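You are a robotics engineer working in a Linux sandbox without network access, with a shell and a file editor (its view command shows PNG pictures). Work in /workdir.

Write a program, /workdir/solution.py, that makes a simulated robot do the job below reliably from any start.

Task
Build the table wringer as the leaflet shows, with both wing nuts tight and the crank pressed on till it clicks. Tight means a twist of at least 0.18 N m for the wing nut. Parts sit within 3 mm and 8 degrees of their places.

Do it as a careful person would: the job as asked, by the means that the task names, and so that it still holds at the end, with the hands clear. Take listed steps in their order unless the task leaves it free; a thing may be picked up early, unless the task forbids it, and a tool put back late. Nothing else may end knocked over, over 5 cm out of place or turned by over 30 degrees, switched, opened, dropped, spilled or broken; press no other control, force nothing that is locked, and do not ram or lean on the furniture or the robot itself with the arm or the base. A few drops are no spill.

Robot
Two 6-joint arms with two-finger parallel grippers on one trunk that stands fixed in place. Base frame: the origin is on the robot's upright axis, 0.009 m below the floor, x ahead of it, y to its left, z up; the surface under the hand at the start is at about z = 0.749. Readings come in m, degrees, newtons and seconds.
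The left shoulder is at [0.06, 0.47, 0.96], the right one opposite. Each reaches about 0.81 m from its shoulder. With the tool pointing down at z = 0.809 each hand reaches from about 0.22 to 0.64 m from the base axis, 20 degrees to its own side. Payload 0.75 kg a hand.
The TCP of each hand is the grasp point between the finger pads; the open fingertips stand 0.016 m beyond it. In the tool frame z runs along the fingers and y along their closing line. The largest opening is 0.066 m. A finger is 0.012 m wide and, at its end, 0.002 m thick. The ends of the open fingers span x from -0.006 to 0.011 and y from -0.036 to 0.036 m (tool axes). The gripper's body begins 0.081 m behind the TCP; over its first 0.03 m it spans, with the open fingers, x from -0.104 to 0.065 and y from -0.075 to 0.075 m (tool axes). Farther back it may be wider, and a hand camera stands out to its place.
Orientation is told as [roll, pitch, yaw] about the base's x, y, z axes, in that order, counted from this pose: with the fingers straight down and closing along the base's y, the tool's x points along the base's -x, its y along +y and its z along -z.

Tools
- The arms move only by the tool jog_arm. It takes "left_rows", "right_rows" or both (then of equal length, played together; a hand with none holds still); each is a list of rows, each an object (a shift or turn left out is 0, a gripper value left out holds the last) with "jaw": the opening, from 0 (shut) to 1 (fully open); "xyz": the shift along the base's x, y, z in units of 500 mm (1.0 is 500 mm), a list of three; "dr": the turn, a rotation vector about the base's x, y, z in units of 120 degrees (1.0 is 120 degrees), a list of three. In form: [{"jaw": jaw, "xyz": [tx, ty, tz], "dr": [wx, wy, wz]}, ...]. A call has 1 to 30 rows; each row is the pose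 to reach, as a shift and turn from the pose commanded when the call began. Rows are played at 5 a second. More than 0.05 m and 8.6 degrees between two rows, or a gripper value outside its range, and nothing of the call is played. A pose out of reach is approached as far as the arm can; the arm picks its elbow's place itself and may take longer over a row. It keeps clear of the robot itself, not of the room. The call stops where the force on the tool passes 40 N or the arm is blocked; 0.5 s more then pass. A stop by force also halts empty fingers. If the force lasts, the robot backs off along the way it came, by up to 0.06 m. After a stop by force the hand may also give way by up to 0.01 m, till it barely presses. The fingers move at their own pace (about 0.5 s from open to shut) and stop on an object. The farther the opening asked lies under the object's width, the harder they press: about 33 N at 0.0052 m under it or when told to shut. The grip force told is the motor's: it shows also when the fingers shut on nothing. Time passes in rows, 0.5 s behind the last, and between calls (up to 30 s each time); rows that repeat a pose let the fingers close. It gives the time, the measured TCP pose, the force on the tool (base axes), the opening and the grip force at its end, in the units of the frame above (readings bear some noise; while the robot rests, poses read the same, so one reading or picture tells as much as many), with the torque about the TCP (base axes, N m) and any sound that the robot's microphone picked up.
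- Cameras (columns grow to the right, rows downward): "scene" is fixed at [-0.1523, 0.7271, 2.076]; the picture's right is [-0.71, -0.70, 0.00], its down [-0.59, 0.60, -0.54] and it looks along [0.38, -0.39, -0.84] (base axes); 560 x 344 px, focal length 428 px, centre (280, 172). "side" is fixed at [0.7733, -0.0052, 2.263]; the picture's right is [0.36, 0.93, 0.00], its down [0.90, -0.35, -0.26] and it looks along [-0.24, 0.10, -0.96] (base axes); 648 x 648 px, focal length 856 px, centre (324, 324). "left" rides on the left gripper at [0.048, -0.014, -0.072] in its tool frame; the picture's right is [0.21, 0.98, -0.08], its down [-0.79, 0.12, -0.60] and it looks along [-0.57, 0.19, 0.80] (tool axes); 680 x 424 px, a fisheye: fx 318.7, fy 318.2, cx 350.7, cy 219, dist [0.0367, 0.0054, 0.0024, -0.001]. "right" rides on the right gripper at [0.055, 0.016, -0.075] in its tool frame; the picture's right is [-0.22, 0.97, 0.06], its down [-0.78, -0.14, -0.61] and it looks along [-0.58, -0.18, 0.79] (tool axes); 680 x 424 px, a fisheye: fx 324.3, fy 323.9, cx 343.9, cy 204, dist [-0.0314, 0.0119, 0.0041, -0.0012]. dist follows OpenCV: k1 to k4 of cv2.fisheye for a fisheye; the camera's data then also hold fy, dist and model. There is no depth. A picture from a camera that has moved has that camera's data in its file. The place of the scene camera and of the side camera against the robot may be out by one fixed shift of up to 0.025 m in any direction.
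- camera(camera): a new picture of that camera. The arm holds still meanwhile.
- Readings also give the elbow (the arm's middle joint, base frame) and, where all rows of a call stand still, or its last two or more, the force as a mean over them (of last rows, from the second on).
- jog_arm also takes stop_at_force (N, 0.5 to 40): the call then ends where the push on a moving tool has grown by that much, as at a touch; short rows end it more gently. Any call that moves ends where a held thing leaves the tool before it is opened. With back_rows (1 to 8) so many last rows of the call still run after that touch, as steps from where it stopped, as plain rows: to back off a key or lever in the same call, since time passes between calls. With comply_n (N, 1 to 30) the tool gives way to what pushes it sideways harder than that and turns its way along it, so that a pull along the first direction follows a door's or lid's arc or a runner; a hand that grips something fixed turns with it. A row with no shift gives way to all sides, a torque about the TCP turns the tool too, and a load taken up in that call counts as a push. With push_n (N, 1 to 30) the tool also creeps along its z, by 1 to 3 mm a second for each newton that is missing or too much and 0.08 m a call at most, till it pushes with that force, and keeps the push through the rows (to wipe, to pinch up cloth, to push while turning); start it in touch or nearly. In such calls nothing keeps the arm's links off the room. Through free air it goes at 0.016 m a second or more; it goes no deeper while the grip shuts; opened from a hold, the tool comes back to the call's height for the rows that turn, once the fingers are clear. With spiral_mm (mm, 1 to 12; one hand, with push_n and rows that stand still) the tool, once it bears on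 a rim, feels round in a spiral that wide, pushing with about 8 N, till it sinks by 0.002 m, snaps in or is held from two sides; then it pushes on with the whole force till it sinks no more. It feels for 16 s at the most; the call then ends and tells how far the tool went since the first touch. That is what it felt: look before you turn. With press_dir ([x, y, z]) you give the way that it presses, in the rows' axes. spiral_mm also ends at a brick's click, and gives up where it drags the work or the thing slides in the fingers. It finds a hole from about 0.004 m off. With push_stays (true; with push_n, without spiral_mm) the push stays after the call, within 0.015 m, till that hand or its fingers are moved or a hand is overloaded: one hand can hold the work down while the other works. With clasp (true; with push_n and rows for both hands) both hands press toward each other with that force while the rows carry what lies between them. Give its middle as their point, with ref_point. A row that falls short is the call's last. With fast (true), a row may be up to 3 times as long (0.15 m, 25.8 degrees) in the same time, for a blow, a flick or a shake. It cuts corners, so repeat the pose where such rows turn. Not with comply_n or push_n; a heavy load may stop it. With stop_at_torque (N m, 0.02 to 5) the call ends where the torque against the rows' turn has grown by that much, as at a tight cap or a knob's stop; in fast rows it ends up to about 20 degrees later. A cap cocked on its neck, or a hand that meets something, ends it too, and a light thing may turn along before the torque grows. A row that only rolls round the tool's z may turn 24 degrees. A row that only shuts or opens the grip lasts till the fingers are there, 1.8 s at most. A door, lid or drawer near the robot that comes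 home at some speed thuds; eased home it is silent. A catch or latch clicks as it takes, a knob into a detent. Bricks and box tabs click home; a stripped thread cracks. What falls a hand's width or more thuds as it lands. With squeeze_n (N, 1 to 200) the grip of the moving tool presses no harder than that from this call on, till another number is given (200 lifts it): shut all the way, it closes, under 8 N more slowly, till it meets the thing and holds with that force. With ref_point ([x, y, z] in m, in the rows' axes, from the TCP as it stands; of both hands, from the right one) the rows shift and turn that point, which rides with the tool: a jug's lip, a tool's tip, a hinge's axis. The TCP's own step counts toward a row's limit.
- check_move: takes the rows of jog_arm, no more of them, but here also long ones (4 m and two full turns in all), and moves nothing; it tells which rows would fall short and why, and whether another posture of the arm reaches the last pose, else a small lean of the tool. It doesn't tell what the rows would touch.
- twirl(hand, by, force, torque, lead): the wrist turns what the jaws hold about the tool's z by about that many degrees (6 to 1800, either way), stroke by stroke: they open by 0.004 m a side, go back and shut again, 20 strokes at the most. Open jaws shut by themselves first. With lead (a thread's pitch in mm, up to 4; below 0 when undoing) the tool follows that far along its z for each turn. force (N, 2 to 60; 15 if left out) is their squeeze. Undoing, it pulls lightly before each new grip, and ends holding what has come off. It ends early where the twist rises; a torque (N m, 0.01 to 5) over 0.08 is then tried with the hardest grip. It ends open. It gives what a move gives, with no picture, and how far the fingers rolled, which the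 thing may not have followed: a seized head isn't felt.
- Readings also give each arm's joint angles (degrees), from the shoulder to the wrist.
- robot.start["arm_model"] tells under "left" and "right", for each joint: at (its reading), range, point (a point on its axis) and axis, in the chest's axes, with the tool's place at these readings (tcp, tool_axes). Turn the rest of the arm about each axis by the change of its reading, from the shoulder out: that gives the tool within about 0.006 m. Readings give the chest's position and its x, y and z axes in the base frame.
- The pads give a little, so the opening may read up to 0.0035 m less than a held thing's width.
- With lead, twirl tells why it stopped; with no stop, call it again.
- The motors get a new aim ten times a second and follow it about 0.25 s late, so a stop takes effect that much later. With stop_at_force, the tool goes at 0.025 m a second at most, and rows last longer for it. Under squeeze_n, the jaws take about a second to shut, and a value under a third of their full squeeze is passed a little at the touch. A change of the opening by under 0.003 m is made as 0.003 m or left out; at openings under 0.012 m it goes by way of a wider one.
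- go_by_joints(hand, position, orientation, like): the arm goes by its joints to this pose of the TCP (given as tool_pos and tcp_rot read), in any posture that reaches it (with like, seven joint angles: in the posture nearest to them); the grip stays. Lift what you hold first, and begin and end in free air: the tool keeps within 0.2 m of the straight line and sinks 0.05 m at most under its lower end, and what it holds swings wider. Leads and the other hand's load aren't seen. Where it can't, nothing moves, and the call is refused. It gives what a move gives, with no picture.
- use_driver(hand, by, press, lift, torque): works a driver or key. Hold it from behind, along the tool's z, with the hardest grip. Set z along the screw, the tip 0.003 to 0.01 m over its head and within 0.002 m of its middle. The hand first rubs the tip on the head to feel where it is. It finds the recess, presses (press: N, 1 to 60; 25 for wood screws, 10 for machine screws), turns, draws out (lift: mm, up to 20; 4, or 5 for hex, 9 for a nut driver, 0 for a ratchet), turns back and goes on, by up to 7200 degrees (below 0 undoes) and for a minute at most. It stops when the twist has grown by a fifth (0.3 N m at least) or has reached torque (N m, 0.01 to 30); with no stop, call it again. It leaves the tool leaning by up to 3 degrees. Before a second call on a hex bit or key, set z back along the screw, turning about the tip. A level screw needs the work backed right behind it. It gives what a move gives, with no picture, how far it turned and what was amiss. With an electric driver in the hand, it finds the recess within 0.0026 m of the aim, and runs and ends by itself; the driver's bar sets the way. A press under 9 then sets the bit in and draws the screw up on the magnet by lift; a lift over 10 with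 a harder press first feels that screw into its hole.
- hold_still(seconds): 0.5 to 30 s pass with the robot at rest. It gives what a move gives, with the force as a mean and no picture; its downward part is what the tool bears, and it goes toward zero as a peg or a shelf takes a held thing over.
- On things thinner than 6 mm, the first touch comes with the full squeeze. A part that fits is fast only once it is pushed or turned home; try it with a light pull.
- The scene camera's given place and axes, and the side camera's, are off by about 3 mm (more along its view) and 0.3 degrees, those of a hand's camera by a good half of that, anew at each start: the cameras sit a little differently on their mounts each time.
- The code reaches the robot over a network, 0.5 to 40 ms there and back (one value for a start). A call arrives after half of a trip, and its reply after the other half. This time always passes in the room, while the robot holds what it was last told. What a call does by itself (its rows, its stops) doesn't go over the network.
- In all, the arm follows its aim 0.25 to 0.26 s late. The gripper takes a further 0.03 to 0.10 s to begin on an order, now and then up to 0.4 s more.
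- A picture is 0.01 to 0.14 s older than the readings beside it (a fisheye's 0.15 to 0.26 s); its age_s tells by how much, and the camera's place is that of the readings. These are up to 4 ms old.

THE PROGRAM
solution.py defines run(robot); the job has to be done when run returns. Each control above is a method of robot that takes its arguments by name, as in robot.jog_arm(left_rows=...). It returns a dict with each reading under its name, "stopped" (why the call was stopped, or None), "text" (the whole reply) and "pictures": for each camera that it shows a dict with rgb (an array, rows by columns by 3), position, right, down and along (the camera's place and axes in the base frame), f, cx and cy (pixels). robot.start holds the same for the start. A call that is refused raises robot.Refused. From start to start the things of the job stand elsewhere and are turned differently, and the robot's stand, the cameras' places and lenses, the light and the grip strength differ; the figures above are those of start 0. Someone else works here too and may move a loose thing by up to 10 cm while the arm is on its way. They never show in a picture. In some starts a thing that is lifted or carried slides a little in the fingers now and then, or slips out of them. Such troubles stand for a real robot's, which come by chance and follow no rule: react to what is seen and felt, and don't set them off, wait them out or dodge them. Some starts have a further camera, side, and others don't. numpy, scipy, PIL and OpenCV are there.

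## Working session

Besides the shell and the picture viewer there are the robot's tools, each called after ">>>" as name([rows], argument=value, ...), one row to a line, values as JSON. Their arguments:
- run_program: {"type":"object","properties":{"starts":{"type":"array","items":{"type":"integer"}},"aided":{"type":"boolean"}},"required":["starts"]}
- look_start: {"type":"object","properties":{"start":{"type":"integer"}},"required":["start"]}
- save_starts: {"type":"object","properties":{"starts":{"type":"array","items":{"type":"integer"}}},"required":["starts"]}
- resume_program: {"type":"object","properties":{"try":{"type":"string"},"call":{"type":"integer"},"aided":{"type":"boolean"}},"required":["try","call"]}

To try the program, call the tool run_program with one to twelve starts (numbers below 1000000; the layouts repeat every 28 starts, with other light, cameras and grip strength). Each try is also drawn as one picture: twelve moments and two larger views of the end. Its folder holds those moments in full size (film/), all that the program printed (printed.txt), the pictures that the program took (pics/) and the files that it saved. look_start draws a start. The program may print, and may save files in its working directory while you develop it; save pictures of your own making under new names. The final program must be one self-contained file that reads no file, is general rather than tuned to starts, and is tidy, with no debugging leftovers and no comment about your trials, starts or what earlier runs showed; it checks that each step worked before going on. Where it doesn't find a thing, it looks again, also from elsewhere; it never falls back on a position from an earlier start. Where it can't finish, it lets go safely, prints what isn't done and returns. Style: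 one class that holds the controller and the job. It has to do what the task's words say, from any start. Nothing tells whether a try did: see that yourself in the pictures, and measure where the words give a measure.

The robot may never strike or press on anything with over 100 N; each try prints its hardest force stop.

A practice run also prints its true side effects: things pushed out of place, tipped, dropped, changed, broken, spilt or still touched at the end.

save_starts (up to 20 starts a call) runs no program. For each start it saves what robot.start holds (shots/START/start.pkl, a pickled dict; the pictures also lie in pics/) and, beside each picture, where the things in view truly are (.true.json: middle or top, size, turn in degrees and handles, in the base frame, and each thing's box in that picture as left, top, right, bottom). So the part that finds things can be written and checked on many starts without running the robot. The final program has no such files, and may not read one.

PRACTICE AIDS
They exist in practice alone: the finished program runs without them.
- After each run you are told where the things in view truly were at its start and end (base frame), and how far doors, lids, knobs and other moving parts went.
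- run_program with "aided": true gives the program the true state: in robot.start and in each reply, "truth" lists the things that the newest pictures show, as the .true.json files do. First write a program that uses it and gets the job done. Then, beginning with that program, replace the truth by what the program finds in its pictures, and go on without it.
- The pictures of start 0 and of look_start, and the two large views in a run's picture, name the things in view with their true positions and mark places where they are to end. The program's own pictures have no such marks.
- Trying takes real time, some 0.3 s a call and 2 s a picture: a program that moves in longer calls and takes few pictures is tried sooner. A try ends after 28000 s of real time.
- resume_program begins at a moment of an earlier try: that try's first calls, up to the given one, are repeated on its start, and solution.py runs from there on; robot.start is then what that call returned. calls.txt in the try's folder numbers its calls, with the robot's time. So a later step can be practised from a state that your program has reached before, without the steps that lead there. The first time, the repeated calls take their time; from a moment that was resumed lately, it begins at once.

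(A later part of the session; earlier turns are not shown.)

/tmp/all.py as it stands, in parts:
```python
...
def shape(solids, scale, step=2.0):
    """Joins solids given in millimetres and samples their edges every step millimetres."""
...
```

```bash
cd /workdir; cat src/h_look.py src/i_plan.py src/f_tow.py dev/harness.py dev/x3.py
```

```text
    # ------------------------------------------------------------ looking

    def snap(self, arm):
        """Takes a picture once the arm is at rest; the camera's place tells where it has got to."""
        time.sleep(0.25)
        picture = self.robot.camera(camera=arm.name)["pictures"][arm.name]
        lens, camera = camera_of(picture)
        arm.joints = postures(arm.name, camera @ inv(arm.mount))
        arm.tool = biased(arm.name, arm.bias, arm.joints)
        return Record(hand=arm.name, lens=lens, joints=arm.joints, rgb=picture["rgb"], width=arm.width)

    def develop(self, view):
        arm = self.arms[view.hand]
        view.mount, view.blurred = arm.lens_shift @ arm.mount, {}
        view.pose = biased(arm.name, arm.bias, view.joints) @ view.mount
        view.light = blur((view.rgb / np.float32(255)) ** 2.2, 0.7)
        view.odds = paint_odds(view.rgb, arm.tint)
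        view.clear = clear_field(view.lens, view.rgb.shape[:2], view.mount, view.width)
        return view

    def look(self, arm):
        return self.develop(self.snap(arm))

    def tune_camera(self, arm, views):
        """Learns a camera's colour cast, and its true place from the open fingers in its view."""
        arm.tint = table_tint([view.rgb for view in views])
        for view in views[:4]:
            self.develop(view)
            view.pose, view.clear = view.mount, np.ones_like(view.clear)
        prior = expect(shape(finger_solids(views[0].width / MM), 1.0), SAME, (2, 2, 2, 0.1, 0.1, 0.1))
        arm.lens_shift = shift(*-fit(views[:4], prior, (), hunt(views[0], prior)).pose[:3, 3])

    def survey(self):
        """Views of the whole table from high up."""
        views = []
        for arm in self.arms.values():
            taken = []
            for outlook in OUTLOOKS:
                self.go_aloft(arm, outlook)
                taken.append(self.snap(arm))
            self.go_aloft(arm, PARKED)
            if arm.tint is None:
                self.tune_camera(arm, taken)
            views += map(self.develop, taken)
        return views

    def inspect(self, spot, distance=0.2, ignoring=(), away_from=(), hands=HANDS):
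        """A view of a spot from about a distance, from elsewhere than the given views."""
        ground, blocking, options = self.ground(), self.bodies(*ignoring), []
        way, slope, roll, far = np.reshape(np.meshgrid(
            np.arange(0, 360, 30), (12, 32, 52), np.arange(0, 360, 45), (1, 1.35, 1.8)), (4, -1))
        cameras = shift(*spot) @ rz(way) @ ry(slope) @ shift(z=distance * far) @ DOWN @ rz(roll)
        eyes = cameras[:, :3, 3]
        hidden = sum(cast_all([(form, shift(*-spot - aside) @ pose) for form, pose in blocking],
                              unit(eyes - spot))[0] < 1 for aside in SPOT_CORNERS)
        again = sum(np.exp(-8 * norm(unit(eyes - spot) - unit(view.pose[:3, 3] - spot)) ** 2)
                    for view in away_from)
        for arm in (self.arms[hand] for hand in hands):
            tools = cameras @ rx(-12) @ inv(arm.mount)
            clear = headroom(ground, apply_each(tools, finger_points(OPEN)))[:, 3] > 0.015
            cost = (effort(arm, tools, OPEN, ground, 0) + 4 * far + 2 * hidden + 6 * again + np.abs(slope - 25) / 20
                    + np.where(clear, norm(solve(arm, tools) - arm.joints) / 60, np.inf))
            options.append((cost.min() + 2 * (arm is not self.busy), arm, tools[cost.argmin()]))
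        cost, arm, tool = min(options, key=lambda option: option[0])
        if np.isinf(cost):
            raise Setback("no camera can get to see it")
        self.travel(arm, tool, OPEN)
        return self.look(arm)

    def sight(self, view, pose, anchor, reaches=(6, 3, 2)):
        prior = expect(self.frame.kind.form, pose, (25, 25, 25, 4, 4, 4), view.pose, view.pose[:3, 3])
        found = fit([view], prior, reaches=reaches)
        if found.score > 0.33 and found.count > 120:
            seen = inv(view.pose) @ found.pose
            seen[:3, 3] /= self.scale
            play = np.diag(np.repeat([MM, np.radians(0.2)], 3) ** 2)
            weights = np.linalg.inv(np.linalg.cholesky(np.linalg.inv(found.firmness) + play))
            return [Record(hand=view.hand, joints=view.joints, mount=view.mount, seen=seen,
                           weights=weights, anchor=anchor, pose=found.pose,
                           worth=found.score ** 3 * found.count)]
        return []

    def recalibrate(self, views=()):
        start = [*self.arms["left"].bias, *self.arms["right"].bias, self.table / MM, self.scale * 100]
        x, self.frame.pose, self.misfit = adjust(self.sightings, start)
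        self.arms["left"].bias, self.arms["right"].bias = x[:22].reshape(2, 11)
        self.table, self.scale = x[22] * MM, x[23] / 100
        for view in views:
            view.pose = biased(view.hand, self.arms[view.hand].bias, view.joints) @ view.mount

    def find_frame(self, views):
        self.frame = Record(kind=make_kinds(1.0)["frame"])
        spots = grid(0.015, self.table).reshape(-1, 3)
        rough = []
        for view in views:
            guess = sweep([view], self.frame.kind.form, np.eye(4), spots, range(0, 180, 10), 1)[0]
            if guess.score > 0.4:
                rough += self.sight(view, guess.pose, None, (25, 15, 10, 6, 3, 2))
        anchor = level(max(rough, key=lambda item: item.worth).pose, self.table)
        for item in rough:
            item.anchor = anchor
            if item.pose[:3, 0] @ anchor[:3, 0] < 0:
                item.seen, item.pose = item.seen @ rz(180), item.pose @ rz(180)
        self.sightings = [item for item in rough if norm(gap(item.pose, anchor) * [3, 3, 3, 1, 1, 1]) < 0.35]
        for _ in range(2):
            self.recalibrate(views)
            self.frame.kind = make_kinds(self.scale)["frame"]
            self.sightings = []
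            for view in views:
                prior = expect(self.frame.kind.form, self.frame.pose, (4, 4, 4, 1.2, 1.2, 0.8), view.pose, view.pose[:3, 3])
                self.sightings += self.sight(view, stepped(prior, hunt(view, prior)), self.frame.pose)
        self.recalibrate(views)

    def bodies(self, *without):
        return [(thing.kind.form, thing.pose) for thing in self.things
                if thing.pose is not None and not any(thing is other for other in without)]

    def named(self, name):
        return [thing for thing in self.things if thing.kind.name == name]

    def search_large(self, views, thing, lies=1):
        """The likeliest find of a large thing in the views."""
        kind = self.kinds[thing.kind.name]
        spots = grid(np.clip(kind.form.radius / 12, 0.005, 0.015), self.table)
        spots, yaws, sizes = spots[within(spots, self.plot, 0)], np.arange(0, kind.period, 5), [kind]
        for other in self.things:
            shared = {other.kind.name, kind.name} <= {"rest", "grey roller", "cream roller"}
            if other is not thing and other.pose is not None and not shared:
                spots = spots[berth(spots, corners_of(other)) > 0.012]
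        rollers = [middle(other) for other in self.things
                   if "roller" in other.kind.name and other.pose is not None]
        if kind.name == "rest" and rollers:
            spots, yaws = spots[norm(spots - np.mean(rollers, 0)) < 0.07], np.arange(60, 121, 2)
        if kind.name == "cream roller" and rollers and thing.last_seen is None:
            spots = spots[norm(spots - rollers[0]) < 0.22]
        if kind.name == "leaflet":
            spots, yaws = spots[spots[:, 0] > self.plot[0, 3]], np.arange(-110, -69, 5)
            sizes = [make_kinds(scale)["leaflet"] for scale in (0.92, 0.98, 1.04)]
        finds = [found for size in sizes for lie in size.lies[:lies]
                 for found in find_large(views, size, lie, spots, yaws, self.bodies(thing))]
        return sorted(finds, key=lambda found: -found.score)

    def search_small(self, views, lies=1):
        """Looks closely at the busiest spots in the views until no small part is missing."""
        small = [thing for thing in self.things if thing.kind.small and not thing.seated]
        kinds, close = [kind for kind in self.kinds.values() if kind.small], []
        spots = busy_spots(views, grid(0.005, self.table), self.plot, self.bodies())
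        spots = list(spots[:4 + 2 * sum(thing.pose is None for thing in small)])
        while spots and any(thing.pose is None for thing in small):
            spot = spots.pop(0)
            if any(berth(spot, corners_of(t)) < 0.006 for t in small if t.pose is not None):
                continue
            showing = [view for view in close if norm(view.pose[:3, 3] - spot) < 0.27
                       and unhidden(view, spot + 2.5 * SPOT_CORNERS, self.bodies(*small))[1].all()]
            view = showing[-1] if showing else self.inspect(spot)
            close.append(view)
            for found in identify(view, kinds, lies, spot, self.bodies())[:1]:
                same = [thing for thing in small if thing.kind is found.kind]
                away = [0 if t.pose is None else norm(middle(t) - middle(found)) for t in same]
                if found.score > 0.12 and min(away, default=1) < 0.13:
                    same[np.argmin(away)].pose = found.pose
                    same[np.argmin(away)].score = found.score

    def tell_ends(self, thing, views):
        """Settles which way round a long thing lies, looking at its ends if need be."""
        kind, others = thing.kind, self.bodies(thing)
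        views = best_views(views, kind.form, thing.pose, others, 6)
        shown = sum((marks_shown(view, kind, thing.pose, others) for view in views), np.zeros((2, 2)))
        for end in (*SIDES, *SIDES, None):
            lead = np.subtract(*shown[0] / (shown[1] + 5))
            if end is None or shown[1].min() > 20 and abs(lead) > 0.2:
                break
            views.append(self.inspect(apply(thing.pose, [end * 0.14, 0, kind.marks.centre[2]]),
                                      ignoring=[thing], away_from=views[-2:]))
            shown += marks_shown(views[-1], kind, thing.pose, others)
        thing.pose = thing.pose @ rz(180 * (lead < 0))

    def map_table(self):
        """Finds the frame, calibrates the arms on it, and finds the table and all else on it."""
        views = self.survey()
        self.find_frame(views)
        self.kinds = make_kinds(self.scale)
        self.things = [self.frame] + [Record(kind=kind, pose=None, end=1, seated=False, grudges=0, last_seen=None)
                                      for kind in list(self.kinds.values())[1:] for _ in range(kind.count)]
        self.plot = find_table(views, self.frame.pose[:3, 3], self.table)
        for arm in self.arms.values():
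            arm.tint = tint_within([view for view in views if view.hand == arm.name], self.plot)
        views = [self.develop(view) for view in views]
        for thing in self.things[1:]:
            for found in [] if thing.kind.small else self.search_large(views, thing)[:1]:
                if found.score > 0.65 or thing.kind.name not in STAGES:
                    thing.kind, thing.pose, thing.score = found.kind, found.pose, found.score
                else:
                    self.confirm_large(views, thing)
        for drum in find_clutter(views, grid(0.01, self.table), self.plot, self.bodies()):
            if all(berth(middle(drum), apply(pose, form.corners)) > 0.04 for form, pose in self.bodies()):
                self.things.append(drum)
        self.search_small(views)
        for thing in self.things:
            if thing.pose is not None and thing.kind.marks:
                self.tell_ends(thing, views)

    def confirm_large(self, views, thing):
        """Looks more closely at the places where the views may show a large thing."""
        for guess in self.search_large(views, thing, 2)[:4]:
            view = self.inspect(middle(guess), 0.2 + thing.kind.form.radius / 2)
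            for found in self.search_large([view], thing, 2)[:1]:
                if found.score > 0.6:
                    thing.pose, thing.score = found.pose, found.score
                    return [view]
        return []

    def search_again(self, thing):
        """Looks for a lost part round its last place, and then all over the table."""
        views = []
        for wide in (False, False, True) if thing.last_seen is not None else (True,):
            views = self.survey() if wide else [self.inspect(thing.last_seen, 0.32, away_from=views)]
            if thing.kind.small:
                self.search_small(views, 4)
            else:
                views += self.confirm_large(views, thing)
            if thing.pose is not None:
                if thing.kind.marks:
                    self.tell_ends(thing, views)
                return
        raise Setback("it is nowhere to be seen")

    def lose(self, thing, why):
        thing.last_seen, thing.pose = np.append(middle(thing)[:2], self.table), None
        return Setback(why)

    def see_lying(self, view, thing, afresh):
        """Updates where a part lies from a view close over it."""
        kind, others = thing.kind, self.bodies(thing)
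        slack = ((4, 7) if kind.small else (7, 3)) if afresh else (2, 2)
        finds = [track(view, lying(kind, thing.pose, *slack), others, 600)]
        if afresh and kind.small:
            spot = np.append(middle(thing)[:2], self.table)
            for guess in identify(view, [kind], 4 if finds[0].score < 0.25 else 1, spot, others)[:1]:
                if norm(gap(nearest_twin(kind, guess.pose, finds[0].pose), finds[0].pose)) > 0.004:
                    finds.append(fit([view], lying(kind, guess.pose, 2, 4), others))
        found = max(finds, key=lambda found: found.score)
        self.trace("lying", view, thing, found)
        if found.score < 0.15 or found.weakest < 0.08:
            raise self.lose(thing, "it is not where it was")
        thing.pose = nearest_twin(kind, found.pose, thing.pose)

    def see_frame(self, view, millimetres=3, degrees=1):
        """Where the frame is for the arm that took a view, with that arm's small errors."""
        prior = expect(self.frame.kind.form, self.frame.pose, (millimetres, millimetres, 2, 0.5, 0.5, degrees))
        held = self.arms[view.hand].load
        others = self.bodies(self.frame)
        found = track(view, prior, others, 300 if millimetres < 4 else 1500)
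        self.trace("frame", view, self.frame, found)
        if found.score < 0.15:
            raise Setback("the frame is not where it was")
        return found.pose

    def see_load(self, arm, view):
        """Updates how a part sits in the fingers."""
        thing, tips = arm.load, arm.tool @ TIP
        slack = (2.5, 0.5, 2.5, 4 if thing.kind.name == "pan" else 1.2, 6 if thing.kind.small else 3, 1.5)
        prior = expect(thing.kind.form, arm.tool @ arm.hold, slack, tips, tips[:3, 3])
        found = track(view, prior, self.bodies(thing), 800)
        self.trace("load", view, thing, found)
        if found.score < 0.1:
            raise Setback("it has slipped in the fingers")
        thing.pose, arm.hold = found.pose, inv(arm.tool) @ found.pose

    # ------------------------------------------------------------ planning

    def ground(self, *without, extra=()):
        return relief([*self.bodies(*without), *extra], self.table)

    def seatings(self, thing, frame_pose):
        """The poses in which a part may sit, and the efforts by arm, grip and pose."""
        name = thing.kind.name
        lined_up, _, let_go = np.array(STAGES[name]) * self.scale * MM
        seats = seat_of(name, thing.end, self.scale) @ turns_at_seat(name)
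        ground = self.ground(thing, self.frame, extra=[(self.frame.kind.form, frame_pose)])
        efforts = grip_efforts(self.arms.values(), thing.kind, frame_pose @ seats @ shift(z=let_go),
                               ground, 0.01 + (name != "crank") * (lined_up - let_go))
        efforts[:, [not grip.seats for grip in thing.kind.grips]] = np.inf
        return (seats[:, None] @ thing.kind.twins).reshape(-1, 4, 4), efforts.reshape(*efforts.shape[:2], -1)

    def next_leg(self, thing, swept=()):
        """Plans a part's way to its seat, or out of the poses that the frame is to sweep."""
        final = self.seatings(thing, swept[-1] if len(swept) else self.frame.pose)[1].min(-1)
        ground = self.ground(thing)
        ahead = self.ground(thing, extra=[(self.frame.kind.form, pose) for pose in swept[::-2]])
        stops = free_stops(thing.kind, ahead, self.plot)
        return relay(list(self.arms.values()), thing, stops, final, ground, len(swept) > 0)

    def next_pulls(self):
        loose = [thing for thing in self.things if thing.kind.name in STAGES]
        rollers = [thing for thing in loose if "roller" in thing.kind.name]
        fixed = self.ground(self.frame, *(thing for thing in loose if "roller" not in thing.kind.name))
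        return plan_tow(self.arms["left"], self.frame, self.kinds["crank"], self.scale, fixed,
                        self.ground(self.frame), self.plot, np.array([middle(t) for t in rollers]))

    def in_the_way(self, swept):
        """The loose parts that the frame would meet, the small ones first."""
        rims = apply_each(swept, self.frame.kind.form.corners[:8])
        rim_now = apply(self.frame.pose, self.frame.kind.form.corners[:8])
        found = []
        for thing in self.things:
            if thing.pose is not None and thing.kind.name in STAGES and "roller" not in thing.kind.name:
                points = apply(thing.pose, sketch(thing.kind.form))
                gaps = [berth(points, rim).min() for rim in (rim_now, *rims)]
                if min(gaps) < min(0.015, gaps[0] - 0.003) or gaps[-1] < min(0.03, gaps[0] - 0.003):
                    found.append(thing)
        return sorted(found, key=lambda thing: thing.kind.form.radius)


# ---------------------------------------------------------------- towing the frame

GYRATION = 0.168   # how far from its middle the frame's friction acts, at the nominal scale


def towed(pose, post, targets, scale, steps=10):
    """The poses that the frame slides through while one post is pulled straight to each target."""
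    yaw = np.full(len(targets), heading(pose[:3, 0]))
    start, poses = apply(pose, post)[:2], []
    stride = (targets - start) / steps
    for i in range(1, steps + 1):
        for _ in range(3):
            lever = rz(yaw)[:, :2, :2] @ post[:2]
            twist = lever[:, 0] * stride[:, 1] - lever[:, 1] * stride[:, 0]
            yaw = yaw + np.degrees(twist / ((GYRATION * scale) ** 2 + post[:2] @ post[:2])) / 3
        poses.append(shift(*(start + i * stride).T, pose[2, 3]) @ rz(yaw) @ shift(*-post[:2]))
    return np.stack(poses, 1)


def remoteness(poses, scale, rollers):
    """How ill the frame's poses suit the left arm's upright hand, and the way to the rollers."""
    posts = apply_each(poses, np.array([(end * CHEEK, y, 0) for end in SIDES for y in (0, STUD)])
                       * scale * MM)[..., :2]
    out = posts - SHOULDER["left"][:2]
    bearing = np.degrees(np.arctan2(out[..., 1], out[..., 0])).min(-1)
    beside = norm(posts[..., None, :] - rollers[:, :2]).min((-1, -2))
    excess = [(norm(out).max(-1) - 0.512) / 0.011, (0.29 - norm(out).min(-1)) / 0.015,
              (-42 - bearing) / 6, (0.15 - beside) / 0.015]
    return np.square(np.maximum(excess, 0)).sum(0)


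def plan_tow(arm, frame, crank, scale, fixed, loose, plot, rollers):
    """Pulls that bring the frame into easy reach: for each, the post and the poses passed."""
    base = frame.kind.form.high
    rim = np.array([(x * base[0], y * base[1], 0) for x in np.linspace(-1, 1, 17)
                    for y in np.linspace(-1, 1, 9) if max(abs(x), abs(y)) == 1])
    strides = np.array([rz(way)[:2, 0] * length for way in range(0, 360, 15)
                        for length in (0.03, 0.06, 0.1, 0.15, 0.2, 0.26, 0.33)])
    cranks = (seat_of("crank", 1, scale) @ turns_at_seat("crank")[:, None]
              @ np.array([grip.pose for grip in crank.grips if grip.seats])).reshape(-1, 4, 4)
    alone = relief([(frame.kind.form, shift(0.6, 0, 0.7))], 0.7)
    cranks = cranks[headroom(alone, apply_each(shift(0.6, 0, 0.7) @ cranks, PALM))[:, 3] > 0.01]
    cranks = cranks[cranks[:, 2, 2] < -0.4]

    def final_cost(pose):
        return (remoteness(pose, scale, rollers)
                + min(40, effort(arm, pose @ cranks, 0.04, fixed, 0).min()))

    def pulls(pose, end):
        post = np.array([end * CHEEK, 0, 0]) * scale * MM
        paths = towed(pose, post, apply(pose, post)[:2] + strides, scale)
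        points = apply_each(paths, rim)
        free = (headroom(fixed, points) > -2 * MM).sum(-1)
        free_now = (headroom(fixed, apply(pose, rim)) > -2 * MM).sum()
        squeeze = np.array([9, 4, 1.5, 0.5, 0.15, 0, 0])
        cost = (np.maximum(squeeze[free] - squeeze[free_now] * 0.6 ** np.arange(10), 0).sum(1)
                + 3 + 6 * norm(strides) + 2.5 * (headroom(loose, points)[..., 3] < -2 * MM).mean(1)
                + np.where(within(points, plot, 0.01).all((1, 2)), 0, np.inf))
        grips = rz(90 - 90 * end) @ np.array([grip.pose for grip in frame.kind.grips])
        room = np.minimum(leeway(solve(arm, paths[:, 3::3, None] @ grips)).min(1),
                          leeway(solve(arm, pose @ grips))).max(1)
        return paths, cost + np.where(room > 0, 4 * np.exp(-np.maximum(room, 0) / 6), np.inf)

    beam = [Record(pose=frame.pose, cost=0.0, pulls=[])]
    best = final_cost(frame.pose), []
    for _ in range(4):
        options = []
        for node, end in ((node, end) for node in beam for end in SIDES):
            paths, costs = pulls(node.pose, end)
            hope = node.cost + costs + 2 * np.sqrt(remoteness(paths[:, -1], scale, rollers))
            options += [Record(pose=paths[i, -1], cost=node.cost + costs[i], hope=hope[i],
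                               pulls=[*node.pulls, Record(end=end, poses=paths[i])])
                        for i in np.flatnonzero(node.cost + costs < best[0])]
        beam = []
        for node in sorted(options, key=lambda node: node.hope)[:400]:
            apart = [norm(apply(node.pose - other.pose, rim[::8])).max() for other in beam]
            if len(beam) < 24 and min(apart, default=1) > 0.045:
                beam.append(node)
            if node.cost + remoteness(node.pose, scale, rollers) < best[0]:
                best = min(best, (node.cost + final_cost(node.pose), node.pulls), key=lambda b: b[0])
    return best

import sys,pickle,traceback,os,copy
np.set_printoptions(suppress=True,linewidth=220,precision=1)
class Spy:
    def __init__(s,r): s.r=r; s.n=0; s.start=r.start; s.Refused=r.Refused; s.truth={}; s.last=r.start; s.seen=[]; s.t=r.start.get('time_s',0); s.keep(r.start)
    def keep(s,o):
        if o.get('truth'): s.now=o['truth']; s.seen.append((s.n,o['truth']))
    def __getattr__(s,name):
        f=getattr(s.r,name)
        def g(**k):
            s.n+=1; o=f(**k); s.keep(o); s.last=o; s.t=o.get('time_s',s.t)
            if o.get('stopped'): log('  STOP',name,o['stopped'])
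            for key in o:
                if 'sound' in key or 'heard' in key: log('  SOUND',o[key])
            return o
        return g
def log(*a): print('%4d %4.0f'%(SPY.n,SPY.t),*a,flush=True)
def six(g): return (np.asarray(g)*[1e3,1e3,1e3,57.3,57.3,57.3]).round(1)
def state(J): return {k:v for k,v in J.__dict__.items() if k not in('robot','reply')}
def checkpoint(J,name):
    pickle.dump(state(J),open('ck_%s_%d.pkl'%(name,SPY.n),'wb')); log('== checkpoint',name,'cpu %.0f'%time.process_time())
def raw(v): return Record(hand=v.hand,lens=v.lens,joints=v.joints,rgb=v.rgb,width=v.width,n=getattr(v,'n',0))
VIEWS=[]
_snap=WringerJob.snap
def snap(J,arm):
    v=_snap(J,arm); v.n=SPY.n; r=raw(v); r.rgb=None; r.things=[(t.kind.name,t.pose) for t in J.things]; r.hold=getattr(arm,'hold',None) if arm.load else None; r.load=arm.load and arm.load.kind.name; r.bias=arm.bias; VIEWS.append(r); return v
WringerJob.snap=snap
def trace(J,what,view,thing,x):
    n=thing.kind.name[:5]
    if what=='leg':
        T=thing.pose@x.twin@x.grip.pose; log('LEG',n,x.arm.name,'cost %.1f'%x.cost,'at',middle(thing)*1e3,'tilt %.0f'%angle(T[:3,2],[0,0,-1]),'seat' if x.stop is None else x.stop[:3,3]*1e3); return
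    if view is None: log(' ',what,n,six(x)); return
    a=J.arms[view.hand]; old=a.tool@a.hold if what=='load' else thing.pose; new=nearest_twin(thing.kind,x.pose,old); B=inv(a.tool@TIP)
    log(' ',what,n,'s%.0f w%.0f n%d'%(x.score*100,x.weakest*100,x.count),six(gap(B@new@inv(old)@inv(B),SAME) if what=='load' else gap(new,old)))
    z=2; im=cv2.resize((255*(view.rgb[...,::-1]/255.)**.8).astype(np.uint8),None,fx=z,fy=z,interpolation=cv2.INTER_CUBIC) if getattr(view,'im',None) is None else view.im; view.im=im
    for p in edges_in(view,thing.kind.form,x.pose,J.bodies(thing),2.5).pixels: cv2.circle(im,tuple(np.round((p+.5)*z-.5).astype(int).tolist()),1,(255,255,0) if what=='frame' else (255,0,255),-1)
    cv2.imwrite('v%04d.jpg'%view.n,im,[1,80])
WringerJob.trace=trace
def run(robot):
    global SPY
    sys.stdout=open('out.txt','w'); SPY=Spy(robot); J=WringerJob(SPY)
    if robot.start.get('time_s',0)>0 or 'time_s' not in robot.start:
        import glob
        C=[pickle.load(open(f,'rb')) for f in RESUME]
        J.__dict__.update(min(C,key=lambda c:sum(norm(c['arms'][h].joints-J.arms[h].joints) for h in HANDS))); J.note(robot.start)
    try: main(J)
    except Exception: traceback.print_exc(file=sys.stdout)
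    finally:
        checkpoint(J,'end'); pickle.dump((VIEWS,SPY.seen),open('views.pkl','wb')); sys.stdout.flush()
TN={'frame':'frame','leaflet':'leaflet','bar':'top bar','pan':'drip','grey roller':'grey top','cream roller':'cream','rest':'rest','crank':'crank','buffer':'buffer','brass block':'brass','wing nut':'nut','bearing':'bearing'}
def main(J):
    J.map_table(); T=[o for _,t in SPY.seen for o in t]; f=[o for o in T if 'frame' in o['name']][0]; d=J.frame.pose[:2,3]-f['centre'][:2]
    s='dk %.3f dz %.0f yaw %.0f'%(J.scale-f['size'][0]/.31,1e3*(J.table-f['foot_top_z'][0]),wrap(heading(J.frame.pose[:3,0])-f['yaw']))
    for t in J.things[1:]:
        n=t.kind.name
        if n=='clutter': s+=' C'
        elif t.pose is None: s+=' %s:NONE'%n[:3]
        else: s+=' %s%.0f:%.0f'%(n[:3],t.score*100,1e3*min([norm(middle(t)[:2]-d-o['centre'][:2]) for o in T if TN[n] in o['name']],default=-1))
    log(s,'cream hd %.0f'%heading(J.named('cream roller')[0].pose[:3,0]))
    checkpoint(J,'map')
    c,pulls=J.next_pulls(); log('tow',c,len(pulls))
    if pulls:
        sw=np.vstack([p.poses for p in pulls])
        for t in J.in_the_way(sw):
            try: J.next_leg(t,sw)
            except Setback as e: log('cannot park',t.kind.name); continue
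            J.advance(t,sw)
        checkpoint(J,'cleared')
        for p in pulls: J.pull_frame(p); log('pulled',six(gap(J.frame.pose,p.poses[-1])))
    for n in list(STAGES)[:7]:
        for t,e in zip(J.named(n),SIDES):
            checkpoint(J,n[:3]+str(e)); t.end=e
            while not J.advance(t): pass
            t.seated=True
```

```bash
cd /workdir; cat src/e_see.py; cat dev/lib.py; cat dev/mk; cat runs/017_start35/printed.txt | head -30; sed -n 88,96p runs/017_start35/calls.txt | cut -c1-200
```

```text
# ---------------------------------------------------------------- seeing

# A paint lies inside soft bounds on log red/green, log blue/green and log brightness, each
# counted from the table's; a bound is three factors and a constant.
TINTS = {
    "table": [(26, -23, 5.5, 4.7), (0, 16, 0.3, 6.2), (-17, -7, 1.2, 6.2)],
    "green": [(-14, 4.5, -4, -1.7), (-25, -14.5, -1, -5.3)],
    "steel": [(-35, 16, -8.5, -4.4), (23, 11.5, -0.3, 5.9), (-11.5, 1, 3.4, 7.9)],
    "wood": [(-16, -7.5, -1.3, 4.2), (17, -15, -1.8, -2.9)],
    "brass": [(7.5, -20, 1.4, -5.3), (-14, -6.5, -2.6, 3.8)],
    "red": [(5, 4.5, 2, 5.6), (23, 13, -1.3, -6.4)],
    "cream": [(-61, 0, -7, -2.2), (2, -7, -7.4, 8), (22, -19, 8.8, 6.1)],
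    "grey": [(-27, 5, -1.1, -3.1), (21, 18.5, 0.4, 6), (-24, 8, -18, -3.9)],
    "white": [(-33, 27, -4.3, -4.2), (41, -3, 4.7, 9.6), (-2, 0, 3.3, 7.7)],
    "black": [(0, 0, -5, -6)],
}
FIELD_OF_VIEW = 62.0


def blur(image, width):
    return cv2.GaussianBlur(image, (0, 0), width)


def colours(rgb, softness=1.0):
    level = np.log(blur(rgb.astype(np.float32), softness) + 8)
    return level @ np.float32([[1, 0, 0], [-1, -1, 1], [0, 1, 0]])


def table_tint(pictures):
    """The commonest warm colour in a camera's pictures, which is the table's."""
    u, v, level = np.vstack([colours(rgb, 2)[:250:3, ::3].reshape(-1, 3) for rgb in pictures]).T
    warm = (level > 4.2) & (level < 5.5) & (u - v > 0.2)
    counts, us, vs = np.histogram2d(u[warm], v[warm], 100, [(-0.3, 0.7), (-0.9, 0.1)])
    i, j = np.unravel_index(cv2.GaussianBlur(counts, (0, 0), 3).argmax(), counts.shape)
    like = warm & (np.hypot(u - us[i], v - vs[j]) < 0.1)
    return np.median([u[like], v[like], level[like]], axis=1)


def paint_odds(rgb, tint):
    """For each pixel and paint, from 0 to 255, how much it looks like that paint."""
    colour = colours(rgb) - np.float32(tint)
    like = (norm(colour[::4, ::4, :2]) < 0.08) & (np.abs(colour[::4, ::4, 2]) < 0.8)
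    if like.mean() > 0.03:
        colour[..., 2] -= np.median(colour[::4, ::4, 2][like])
    odds = np.zeros((*rgb.shape[:2], len(PAINTS)), np.uint8)
    for name, bounds in TINTS.items():
        inside = [0.5 + 0.5 * np.tanh((colour @ b[:3] + b[3]) / 2) for b in np.float32(bounds)]
        odds[..., PAINTS.index(name)] = 255 * np.prod(inside, 0)
    return odds


def clear_field(lens, size, mount, opening):
    """One where a hand's camera looks past the fingers, else zero."""
    beams = rays(lens, np.dstack(np.meshgrid(np.arange(1, size[1], 3), np.arange(1, size[0], 3))))
    fingers = shape(finger_solids(opening / MM, True), 1.0, 100)
    free = np.isinf(cast_all([(fingers, inv(mount))], beams.reshape(-1, 3))[0])
    free = free.reshape(beams.shape[:2]) & (beams[..., 2] > np.cos(np.radians(FIELD_OF_VIEW)))
    clear = cv2.resize(free.astype(np.float32), size[::-1])
    return cv2.erode(clear, np.ones((7, 7)), borderValue=0)


def odds_at(view, pixels, paints):
    height, width = view.clear.shape
    x, y = np.clip(pixels[..., 0] + 0.5, 0, width - 1), np.clip(pixels[..., 1] + 0.5, 0, height - 1)
    return view.odds[y.astype(int), x.astype(int), paints] / np.float32(255)


def support(view, edge, pixels, span):
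    """How well, 0 to 1, the picture shows an outline's points at the given pixels."""
    if span not in view.blurred:
        image = blur(view.rgb.astype(np.float32), 0.6 * span)
        view.blurred[span] = np.log(image + 20)
    across, along = span * edge.normals, span * edge.normals @ [[0, 1], [-1, 0]]
    step, drift = (norm(sample(view.blurred[span], pixels + d) - sample(view.blurred[span], pixels - d))
                   for d in (across, along))
    score = np.maximum(step - drift, 0) / (step + 0.12)
    for side, paint, other in ((-1, *edge.paints), (1, *edge.paints[::-1])):
        odds = odds_at(view, pixels + side * (span + 1.5) * edge.normals,
                       np.where(paint > 0, paint, other))
        doubt = DOUBT[np.where(paint > 0, paint, other)]
        score = score * np.where(paint > 0, doubt + (1 - doubt) * odds,
                                 1 - (0.85 - 0.7 * doubt) * odds)
    return score * sample(view.clear, pixels)


DOUBT = np.array([{"wood": 0.6, "brass": 0.4, "steel": 0.3, "cream": 0.3, "white": 0.3,
                   "black": 0.3}.get(name, 0.1) for name in PAINTS])


def nearest_edges(view, edge, reach):
    """For each outline point, the likeliest edge within reach pixels across it, and its weight."""
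    offsets = np.arange(-reach - 1, reach + 1.01, 0.5)
    pixels = edge.pixels + offsets[:, None, None] * edge.normals
    light = sample(view.light, pixels)
    slope = norm(light[2:] - light[:-2])
    before, here, after = slope[:-2], slope[1:-1], slope[2:]
    weight = support(view, edge, pixels[2:-2], 1.2) * ((here >= before) & (here > after))
    offsets = offsets[2:-2, None] + 0.25 * (after - before) / np.maximum(
        2 * here - before - after, 1e-9)
    best = (weight * np.exp(-np.square(offsets / reach))).argmax(0), np.arange(len(edge.pixels))
    return edge.pixels + np.clip(offsets[best], -99, 99)[:, None] * edge.normals, weight[best]


def displaced(prior, steps, points):
    """Points of the outer frame after small motions about the prior's pivot, in its axes."""
    local = apply(inv(prior.pivot), points)
    turns = Rotation.from_rotvec(steps[:, 3:]).as_matrix()
    return apply(prior.pivot, local @ turns.transpose(0, 2, 1) + steps[:, None, :3])


def expect(form, pose, slack, axes=np.eye(4), about=None):
    """A prior for a fit; slack holds millimetres along and degrees about the given axes."""
    pivot = axes.copy()
    pivot[:3, 3] = apply(pose, form.centre) if about is None else about
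    return Record(form=form, pose=pose, pivot=pivot,
                  spread=np.array(slack, float) * np.repeat([MM, np.pi / 180], 3))


def stepped(prior, step):
    return prior.pivot @ nudge(step) @ inv(prior.pivot) @ prior.pose


def edges_in(view, form, pose, others, spacing=3.0):
    back = inv(view.pose)
    return outline(view, form, back @ pose, [(f, back @ p) for f, p in others], spacing)


def pixels_after(view, prior, edge, steps):
    points = displaced(prior, steps, apply(prior.pose, edge.points))
    return project(view.lens, apply(inv(view.pose), points))


def hunt(view, prior, others=(), count=1200):
    """Tries many poses round the prior, ever closer to the best; gives the step to that one."""
    best, dice = np.zeros(6), np.random.default_rng(0)
    for narrow, span in ((1.2, 4.0), (0.45, 2.5), (0.15, 1.2)):
        edge = edges_in(view, prior.form, stepped(prior, best), others)
        if len(edge.pixels) < 8:
            break
        some = dice.permutation(len(edge.pixels))[:120]
        edge = Record(points=edge.points[some], normals=edge.normals[some],
                      paints=edge.paints[:, some])
        steps = best + np.vstack([np.zeros(6), dice.normal(size=(count, 6))]) * prior.spread * narrow
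        score = support(view, edge, pixels_after(view, prior, edge, steps), span).mean(1)
        best = steps[(score - 0.002 * np.square(steps / prior.spread).sum(1)).argmax()]
        count = count // 2
    return best


def fit(views, prior, others=(), step=np.zeros(6), reaches=(6, 3, 2)):
    """Draws a shape's outline onto the pictures' edges; tells the pose and how well it shows."""
    probes = np.vstack([np.zeros(6), 1e-5 * np.eye(6)])
    firmness = np.diag(prior.spread ** -2.0)
    for reach in reaches:
        found = []
        for view in views:
            edge = edges_in(view, prior.form, stepped(prior, step), others)
            if len(edge.pixels) > 3:
                found.append((view, edge, *nearest_edges(view, edge, reach)))
        if not found:
            return Record(pose=prior.pose, score=0.0, weakest=0.0, count=0, firmness=firmness)
        weight, width = np.concatenate([item[3] for item in found]), max(reach / 4, 0.5)
        for _ in range(4):
            errors = np.hstack([((pixels_after(view, prior, edge, step + probes) - target)
                                 * edge.normals).sum(2) for view, edge, target, _ in found])
            slopes, errors = (errors[1:] - errors[0]) / 1e-5, errors[0]
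            pull = slopes * weight / (width ** 2 + errors ** 2) / 4
            step = step - np.linalg.solve(pull @ slopes.T + firmness,
                                          pull @ errors + firmness @ step)
    met, telling = weight * np.exp(-0.5 * errors ** 2), np.square(unit(slopes[:3].T).T[:2])
    return Record(pose=stepped(prior, step), score=met.sum() / (len(met) + 5), count=len(met),
                  weakest=((telling @ met + 0.5) / (telling.sum(1) + 2)).min(),
                  firmness=pull @ slopes.T + firmness)


def track(view, prior, others=(), count=1200):
    return fit([view], prior, others, hunt(view, prior, others, count))


def probe_of(form, lie):
    """Points inside a shape that lies on the table, their paints, and a ring of points round it."""
    dice = np.random.default_rng(0)
    points = dice.uniform(form.low, form.high, (3000, 3))
    depth = np.maximum.reduceat(points @ form.planes[:, :3].T + form.planes[:, 3], form.starts, 1)
    inside = np.flatnonzero(depth.min(1) < 0)[:60 if form.radius > 0.05 else 16]
    corners = apply(lie, form.corners)
    hull = corners[ConvexHull(corners[:, :2]).vertices, :2]
    hull = np.vstack([hull, hull[:1]])
    way = np.concatenate([[0], np.cumsum(norm(np.diff(hull, axis=0)))])
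    marks = np.linspace(0, way[-1], len(inside) * 2 // 3, endpoint=False)
    ring = np.column_stack([np.interp(marks, way, hull[:, i]) for i in range(2)])
    ring += 0.014 * unit(np.roll(ring, -1, 0) - np.roll(ring, 1, 0)) @ [[0, -1], [1, 0]]
    height = min(apply(lie, form.centre)[2], 0.025)
    return Record(inside=apply(lie, points[inside]), paints=form.paints[depth[inside].argmin(1)],
                  ring=np.insert(ring, 2, height, 1))


def likeness(views, points, paints):
    """Mean odds, over the views that show them, that points bear the given paints."""
    total = weights = 0.0
    for view in views:
        seen = apply(inv(view.pose), points)
        pixels = project(view.lens, seen)
        weight = sample(view.clear, pixels) * np.minimum(0.4 / norm(seen), 1.3) ** 3
        total, weights = total + weight * odds_at(view, pixels, paints), weights + weight
    return (total + 0.015) / (weights + 0.05)


def sweep(views, form, lie, spots, yaws, most):
    """The poses, among spots on the table and yaws, where a shape's paints show best."""
    probe = probe_of(form, lie)
    middle = norm(probe.inside[:, :2]).argmin()
    paint = np.bincount(probe.paints).argmax()
    hint = likeness(views, spots + [0, 0, probe.inside[middle, 2]], probe.paints[middle])
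    spots = spots[np.argsort(-hint)[:min(900, max(1, (hint > 0.35).sum()))]]
    scores = np.array([
        likeness(views, spots[:, None] + apply(rz(yaw), probe.inside), probe.paints).mean(1)
        - 0.7 * likeness(views, spots[:, None] + apply(rz(yaw), probe.ring), paint).mean(1)
        for yaw in yaws])
    found = []
    while len(found) < most and scores.max() > -1:
        i, j = np.unravel_index(scores.argmax(), scores.shape)
        found.append(Record(pose=shift(*spots[j]) @ rz(yaws[i]) @ lie, score=scores[i, j]))
        scores[:, norm(spots - spots[j]) < 0.025] = -1
    return found


def best_views(views, form, pose, others, count):
    """The views that show most of a shape, and from nearest."""
    points = apply(pose, form.points[::max(1, len(form.points) // 40)])

    def worth(view):
        seen = apply(inv(view.pose), points)
        front = cast_all([(f, inv(view.pose) @ p) for f, p in others], unit(seen))[0] > norm(seen)
        shown = sample(view.clear, project(view.lens, seen)) * front
        return shown.mean() ** 2 / norm(seen).mean() ** 2

    ranked = sorted(((worth(view), i) for i, view in enumerate(views)), reverse=True)[:count]
    return [views[i] for value, i in ranked if value > 0.3 * ranked[0][0]]

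import sys,time,glob
from util import *
SRC=''.join(open(f).read() for f in sorted(glob.glob('/workdir/src/*.py'))); open('/tmp/all.py','w').write(SRC); exec(compile(SRC,'/tmp/all.py','exec'))
np.set_printoptions(suppress=True,precision=2,linewidth=200)
def tr(L,name):
    out=[]
    for r in L:
        for t in r['truth']:
            if name in t['name'] and not any(norm(np.subtract(t['centre'],u['centre']))<.004 for u in out): out.append(t)
    return out
def tpose(o): return shift(*o['centre'][:2],o['foot_top_z'][0])@rz(o['yaw'])
def draw(v,items,z=2,crop=None,gam=.7,others=()):
    im=zoom((255*(v.rgb[...,::-1]/255.)**gam).astype(np.uint8),z); c=(340*z,212*z)
    for n,(form,T) in enumerate(items):
        o=edges_in(v,form,T,list(others)+[it for m,it in enumerate(items) if m!=n],1.5)
        for p in o.pixels: cv2.circle(im,tuple(np.round((p+.5)*z-.5).astype(int).tolist()),1 if z>=2 else 0,[(255,0,255),(255,255,0),(0,0,255)][n%3],-1)
        if n==0: c=project(v.lens,apply(inv(v.pose)@T,form.centre))*z
    return cv2.getRectSubPix(im,crop,(float(c[0]),float(c[1]))) if crop else im
def label(im,t): cv2.putText(im,t,(3,14),0,.45,(0,0,0),3); cv2.putText(im,t,(3,14),0,.45,(255,255,255),1); return im
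def loadrun(pat,ck='end'):
    d=sorted(glob.glob('/workdir/runs/'+pat))[-1]; J=WringerJob.__new__(WringerJob); J.__dict__.update(pickle.load(open(sorted(glob.glob(d+'/ck_%s*'%ck))[-1],'rb')))
    V,seen=pickle.load(open(d+'/views.pkl','rb')); J.dir=d
    for h in HANDS:
        import os,re
        F=sorted(glob.glob(d+'/pics/*%s*.png'%h),key=lambda f:[int(a) for a in re.findall(r'\d+',os.path.basename(f))]); W=[v for v in V if v.hand==h]
        for v,f in zip(W,F[len(F)-len(W):]): v.file=f
    return J,V,seen
def dev(J,v):
    if v.rgb is None: v.rgb=np.ascontiguousarray(cv2.imread(v.file)[...,::-1])
    return J.develop(v)
def topview(J,S,st=.003):
    x,y=np.mgrid[.95:.12:-st,1.0:-.75:-st]; im=np.ascontiguousarray((np.exp(mosaic(S,np.dstack([x,y,0*x+J.table]))[0])-8).astype(np.uint8)[...,::-1]); px=lambda p:(round((1.0-p[1])/st),round((.95-p[0])/st))
    cv2.polylines(im,[np.array([px(apply(J.plot,[a*.35,b*.7,0])) for a,b in((1,1),(1,-1),(-1,-1),(-1,1))])],True,(0,0,255),1)
    for t in J.things:
        if t.pose is not None:
            cv2.polylines(im,[cv2.convexHull(np.array([px(p) for p in corners_of(t)]))],True,(255,0,255),1)
            if getattr(t.kind,'small',0): cv2.putText(im,t.kind.name[:2],px(middle(t)+[0,-.025,0]),0,.4,(255,0,0),1)
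    return im
PAL=np.float32([(0,0,0),(90,90,90),(0,200,0),(255,0,255),(20,70,130),(0,220,255),(0,0,255),(200,255,200),(255,120,0),(255,255,255),(60,0,0)])
def oddsim(v): return np.clip(v.odds/255.@PAL,0,255).astype(np.uint8)
#!/bin/bash
# dev/mk tail.py : builds solution.py from src plus dev tails
cd /workdir; cat src/*.py "$@" > solution.py; python -m py_compile solution.py && python -m pyflakes solution.py 2>/dev/null | head
88 149.4 s jog_arm
89 150.9 s jog_arm
90 152.2 s jog_arm
91 153.6 s jog_arm
92 154.9 s jog_arm
93 156.5 s jog_arm
94 157.8 s jog_arm
95 158.9 s jog_arm
96 160.8 s jog_arm
```

View /workdir/runs/017_start35/film.png

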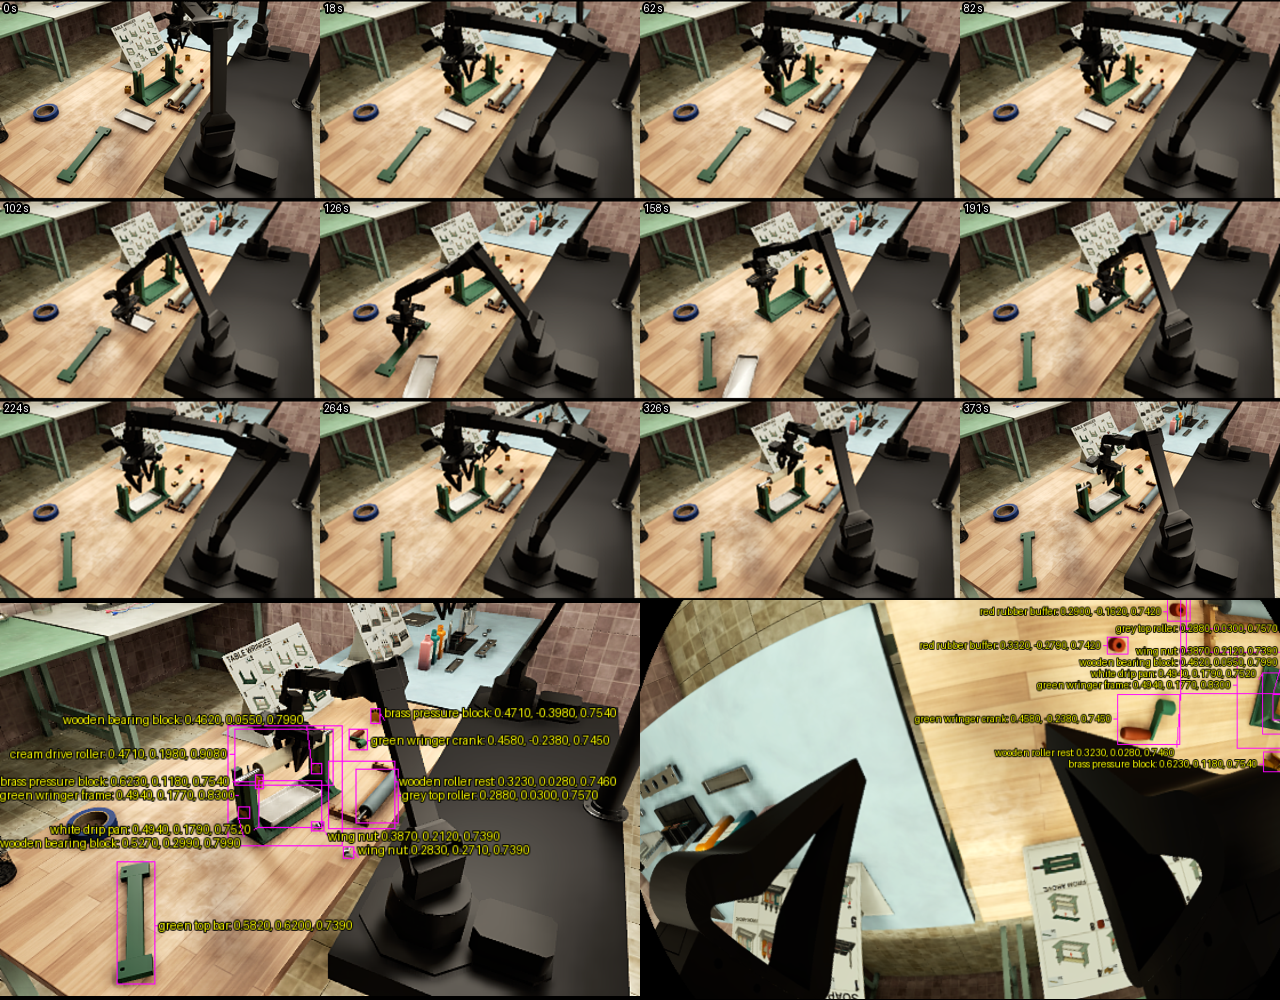

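```bash
cd /workdir; cat > dev/tl <<'E'
#!/usr/bin/env python
import sys,cv2,glob,numpy as np
d=sorted(glob.glob('/workdir/runs/'+sys.argv[1]))[-1]; ims=[]
for n in sys.argv[2:]:
    im=cv2.imread(d+'/v%04d.jpg'%int(n)); cv2.putText(im,n,(10,40),0,1.2,(255,255,255),3); ims.append(im)
c=1 if len(ims)==1 else 2 if len(ims)<=6 else 3
while len(ims)%c: ims.append(ims[0]*0)
im=np.vstack([np.hstack(ims[i:i+c]) for i in range(0,len(ims),c)]); s=min(1,1600/im.shape[1])
cv2.imwrite('/tmp/t.jpg',cv2.resize(im,None,fx=s,fy=s,interpolation=cv2.INTER_AREA),[1,88])
E
chmod +x dev/tl; dev/tl 017_start35 212 216 218 224 109 120
```

```text
(no output)
```

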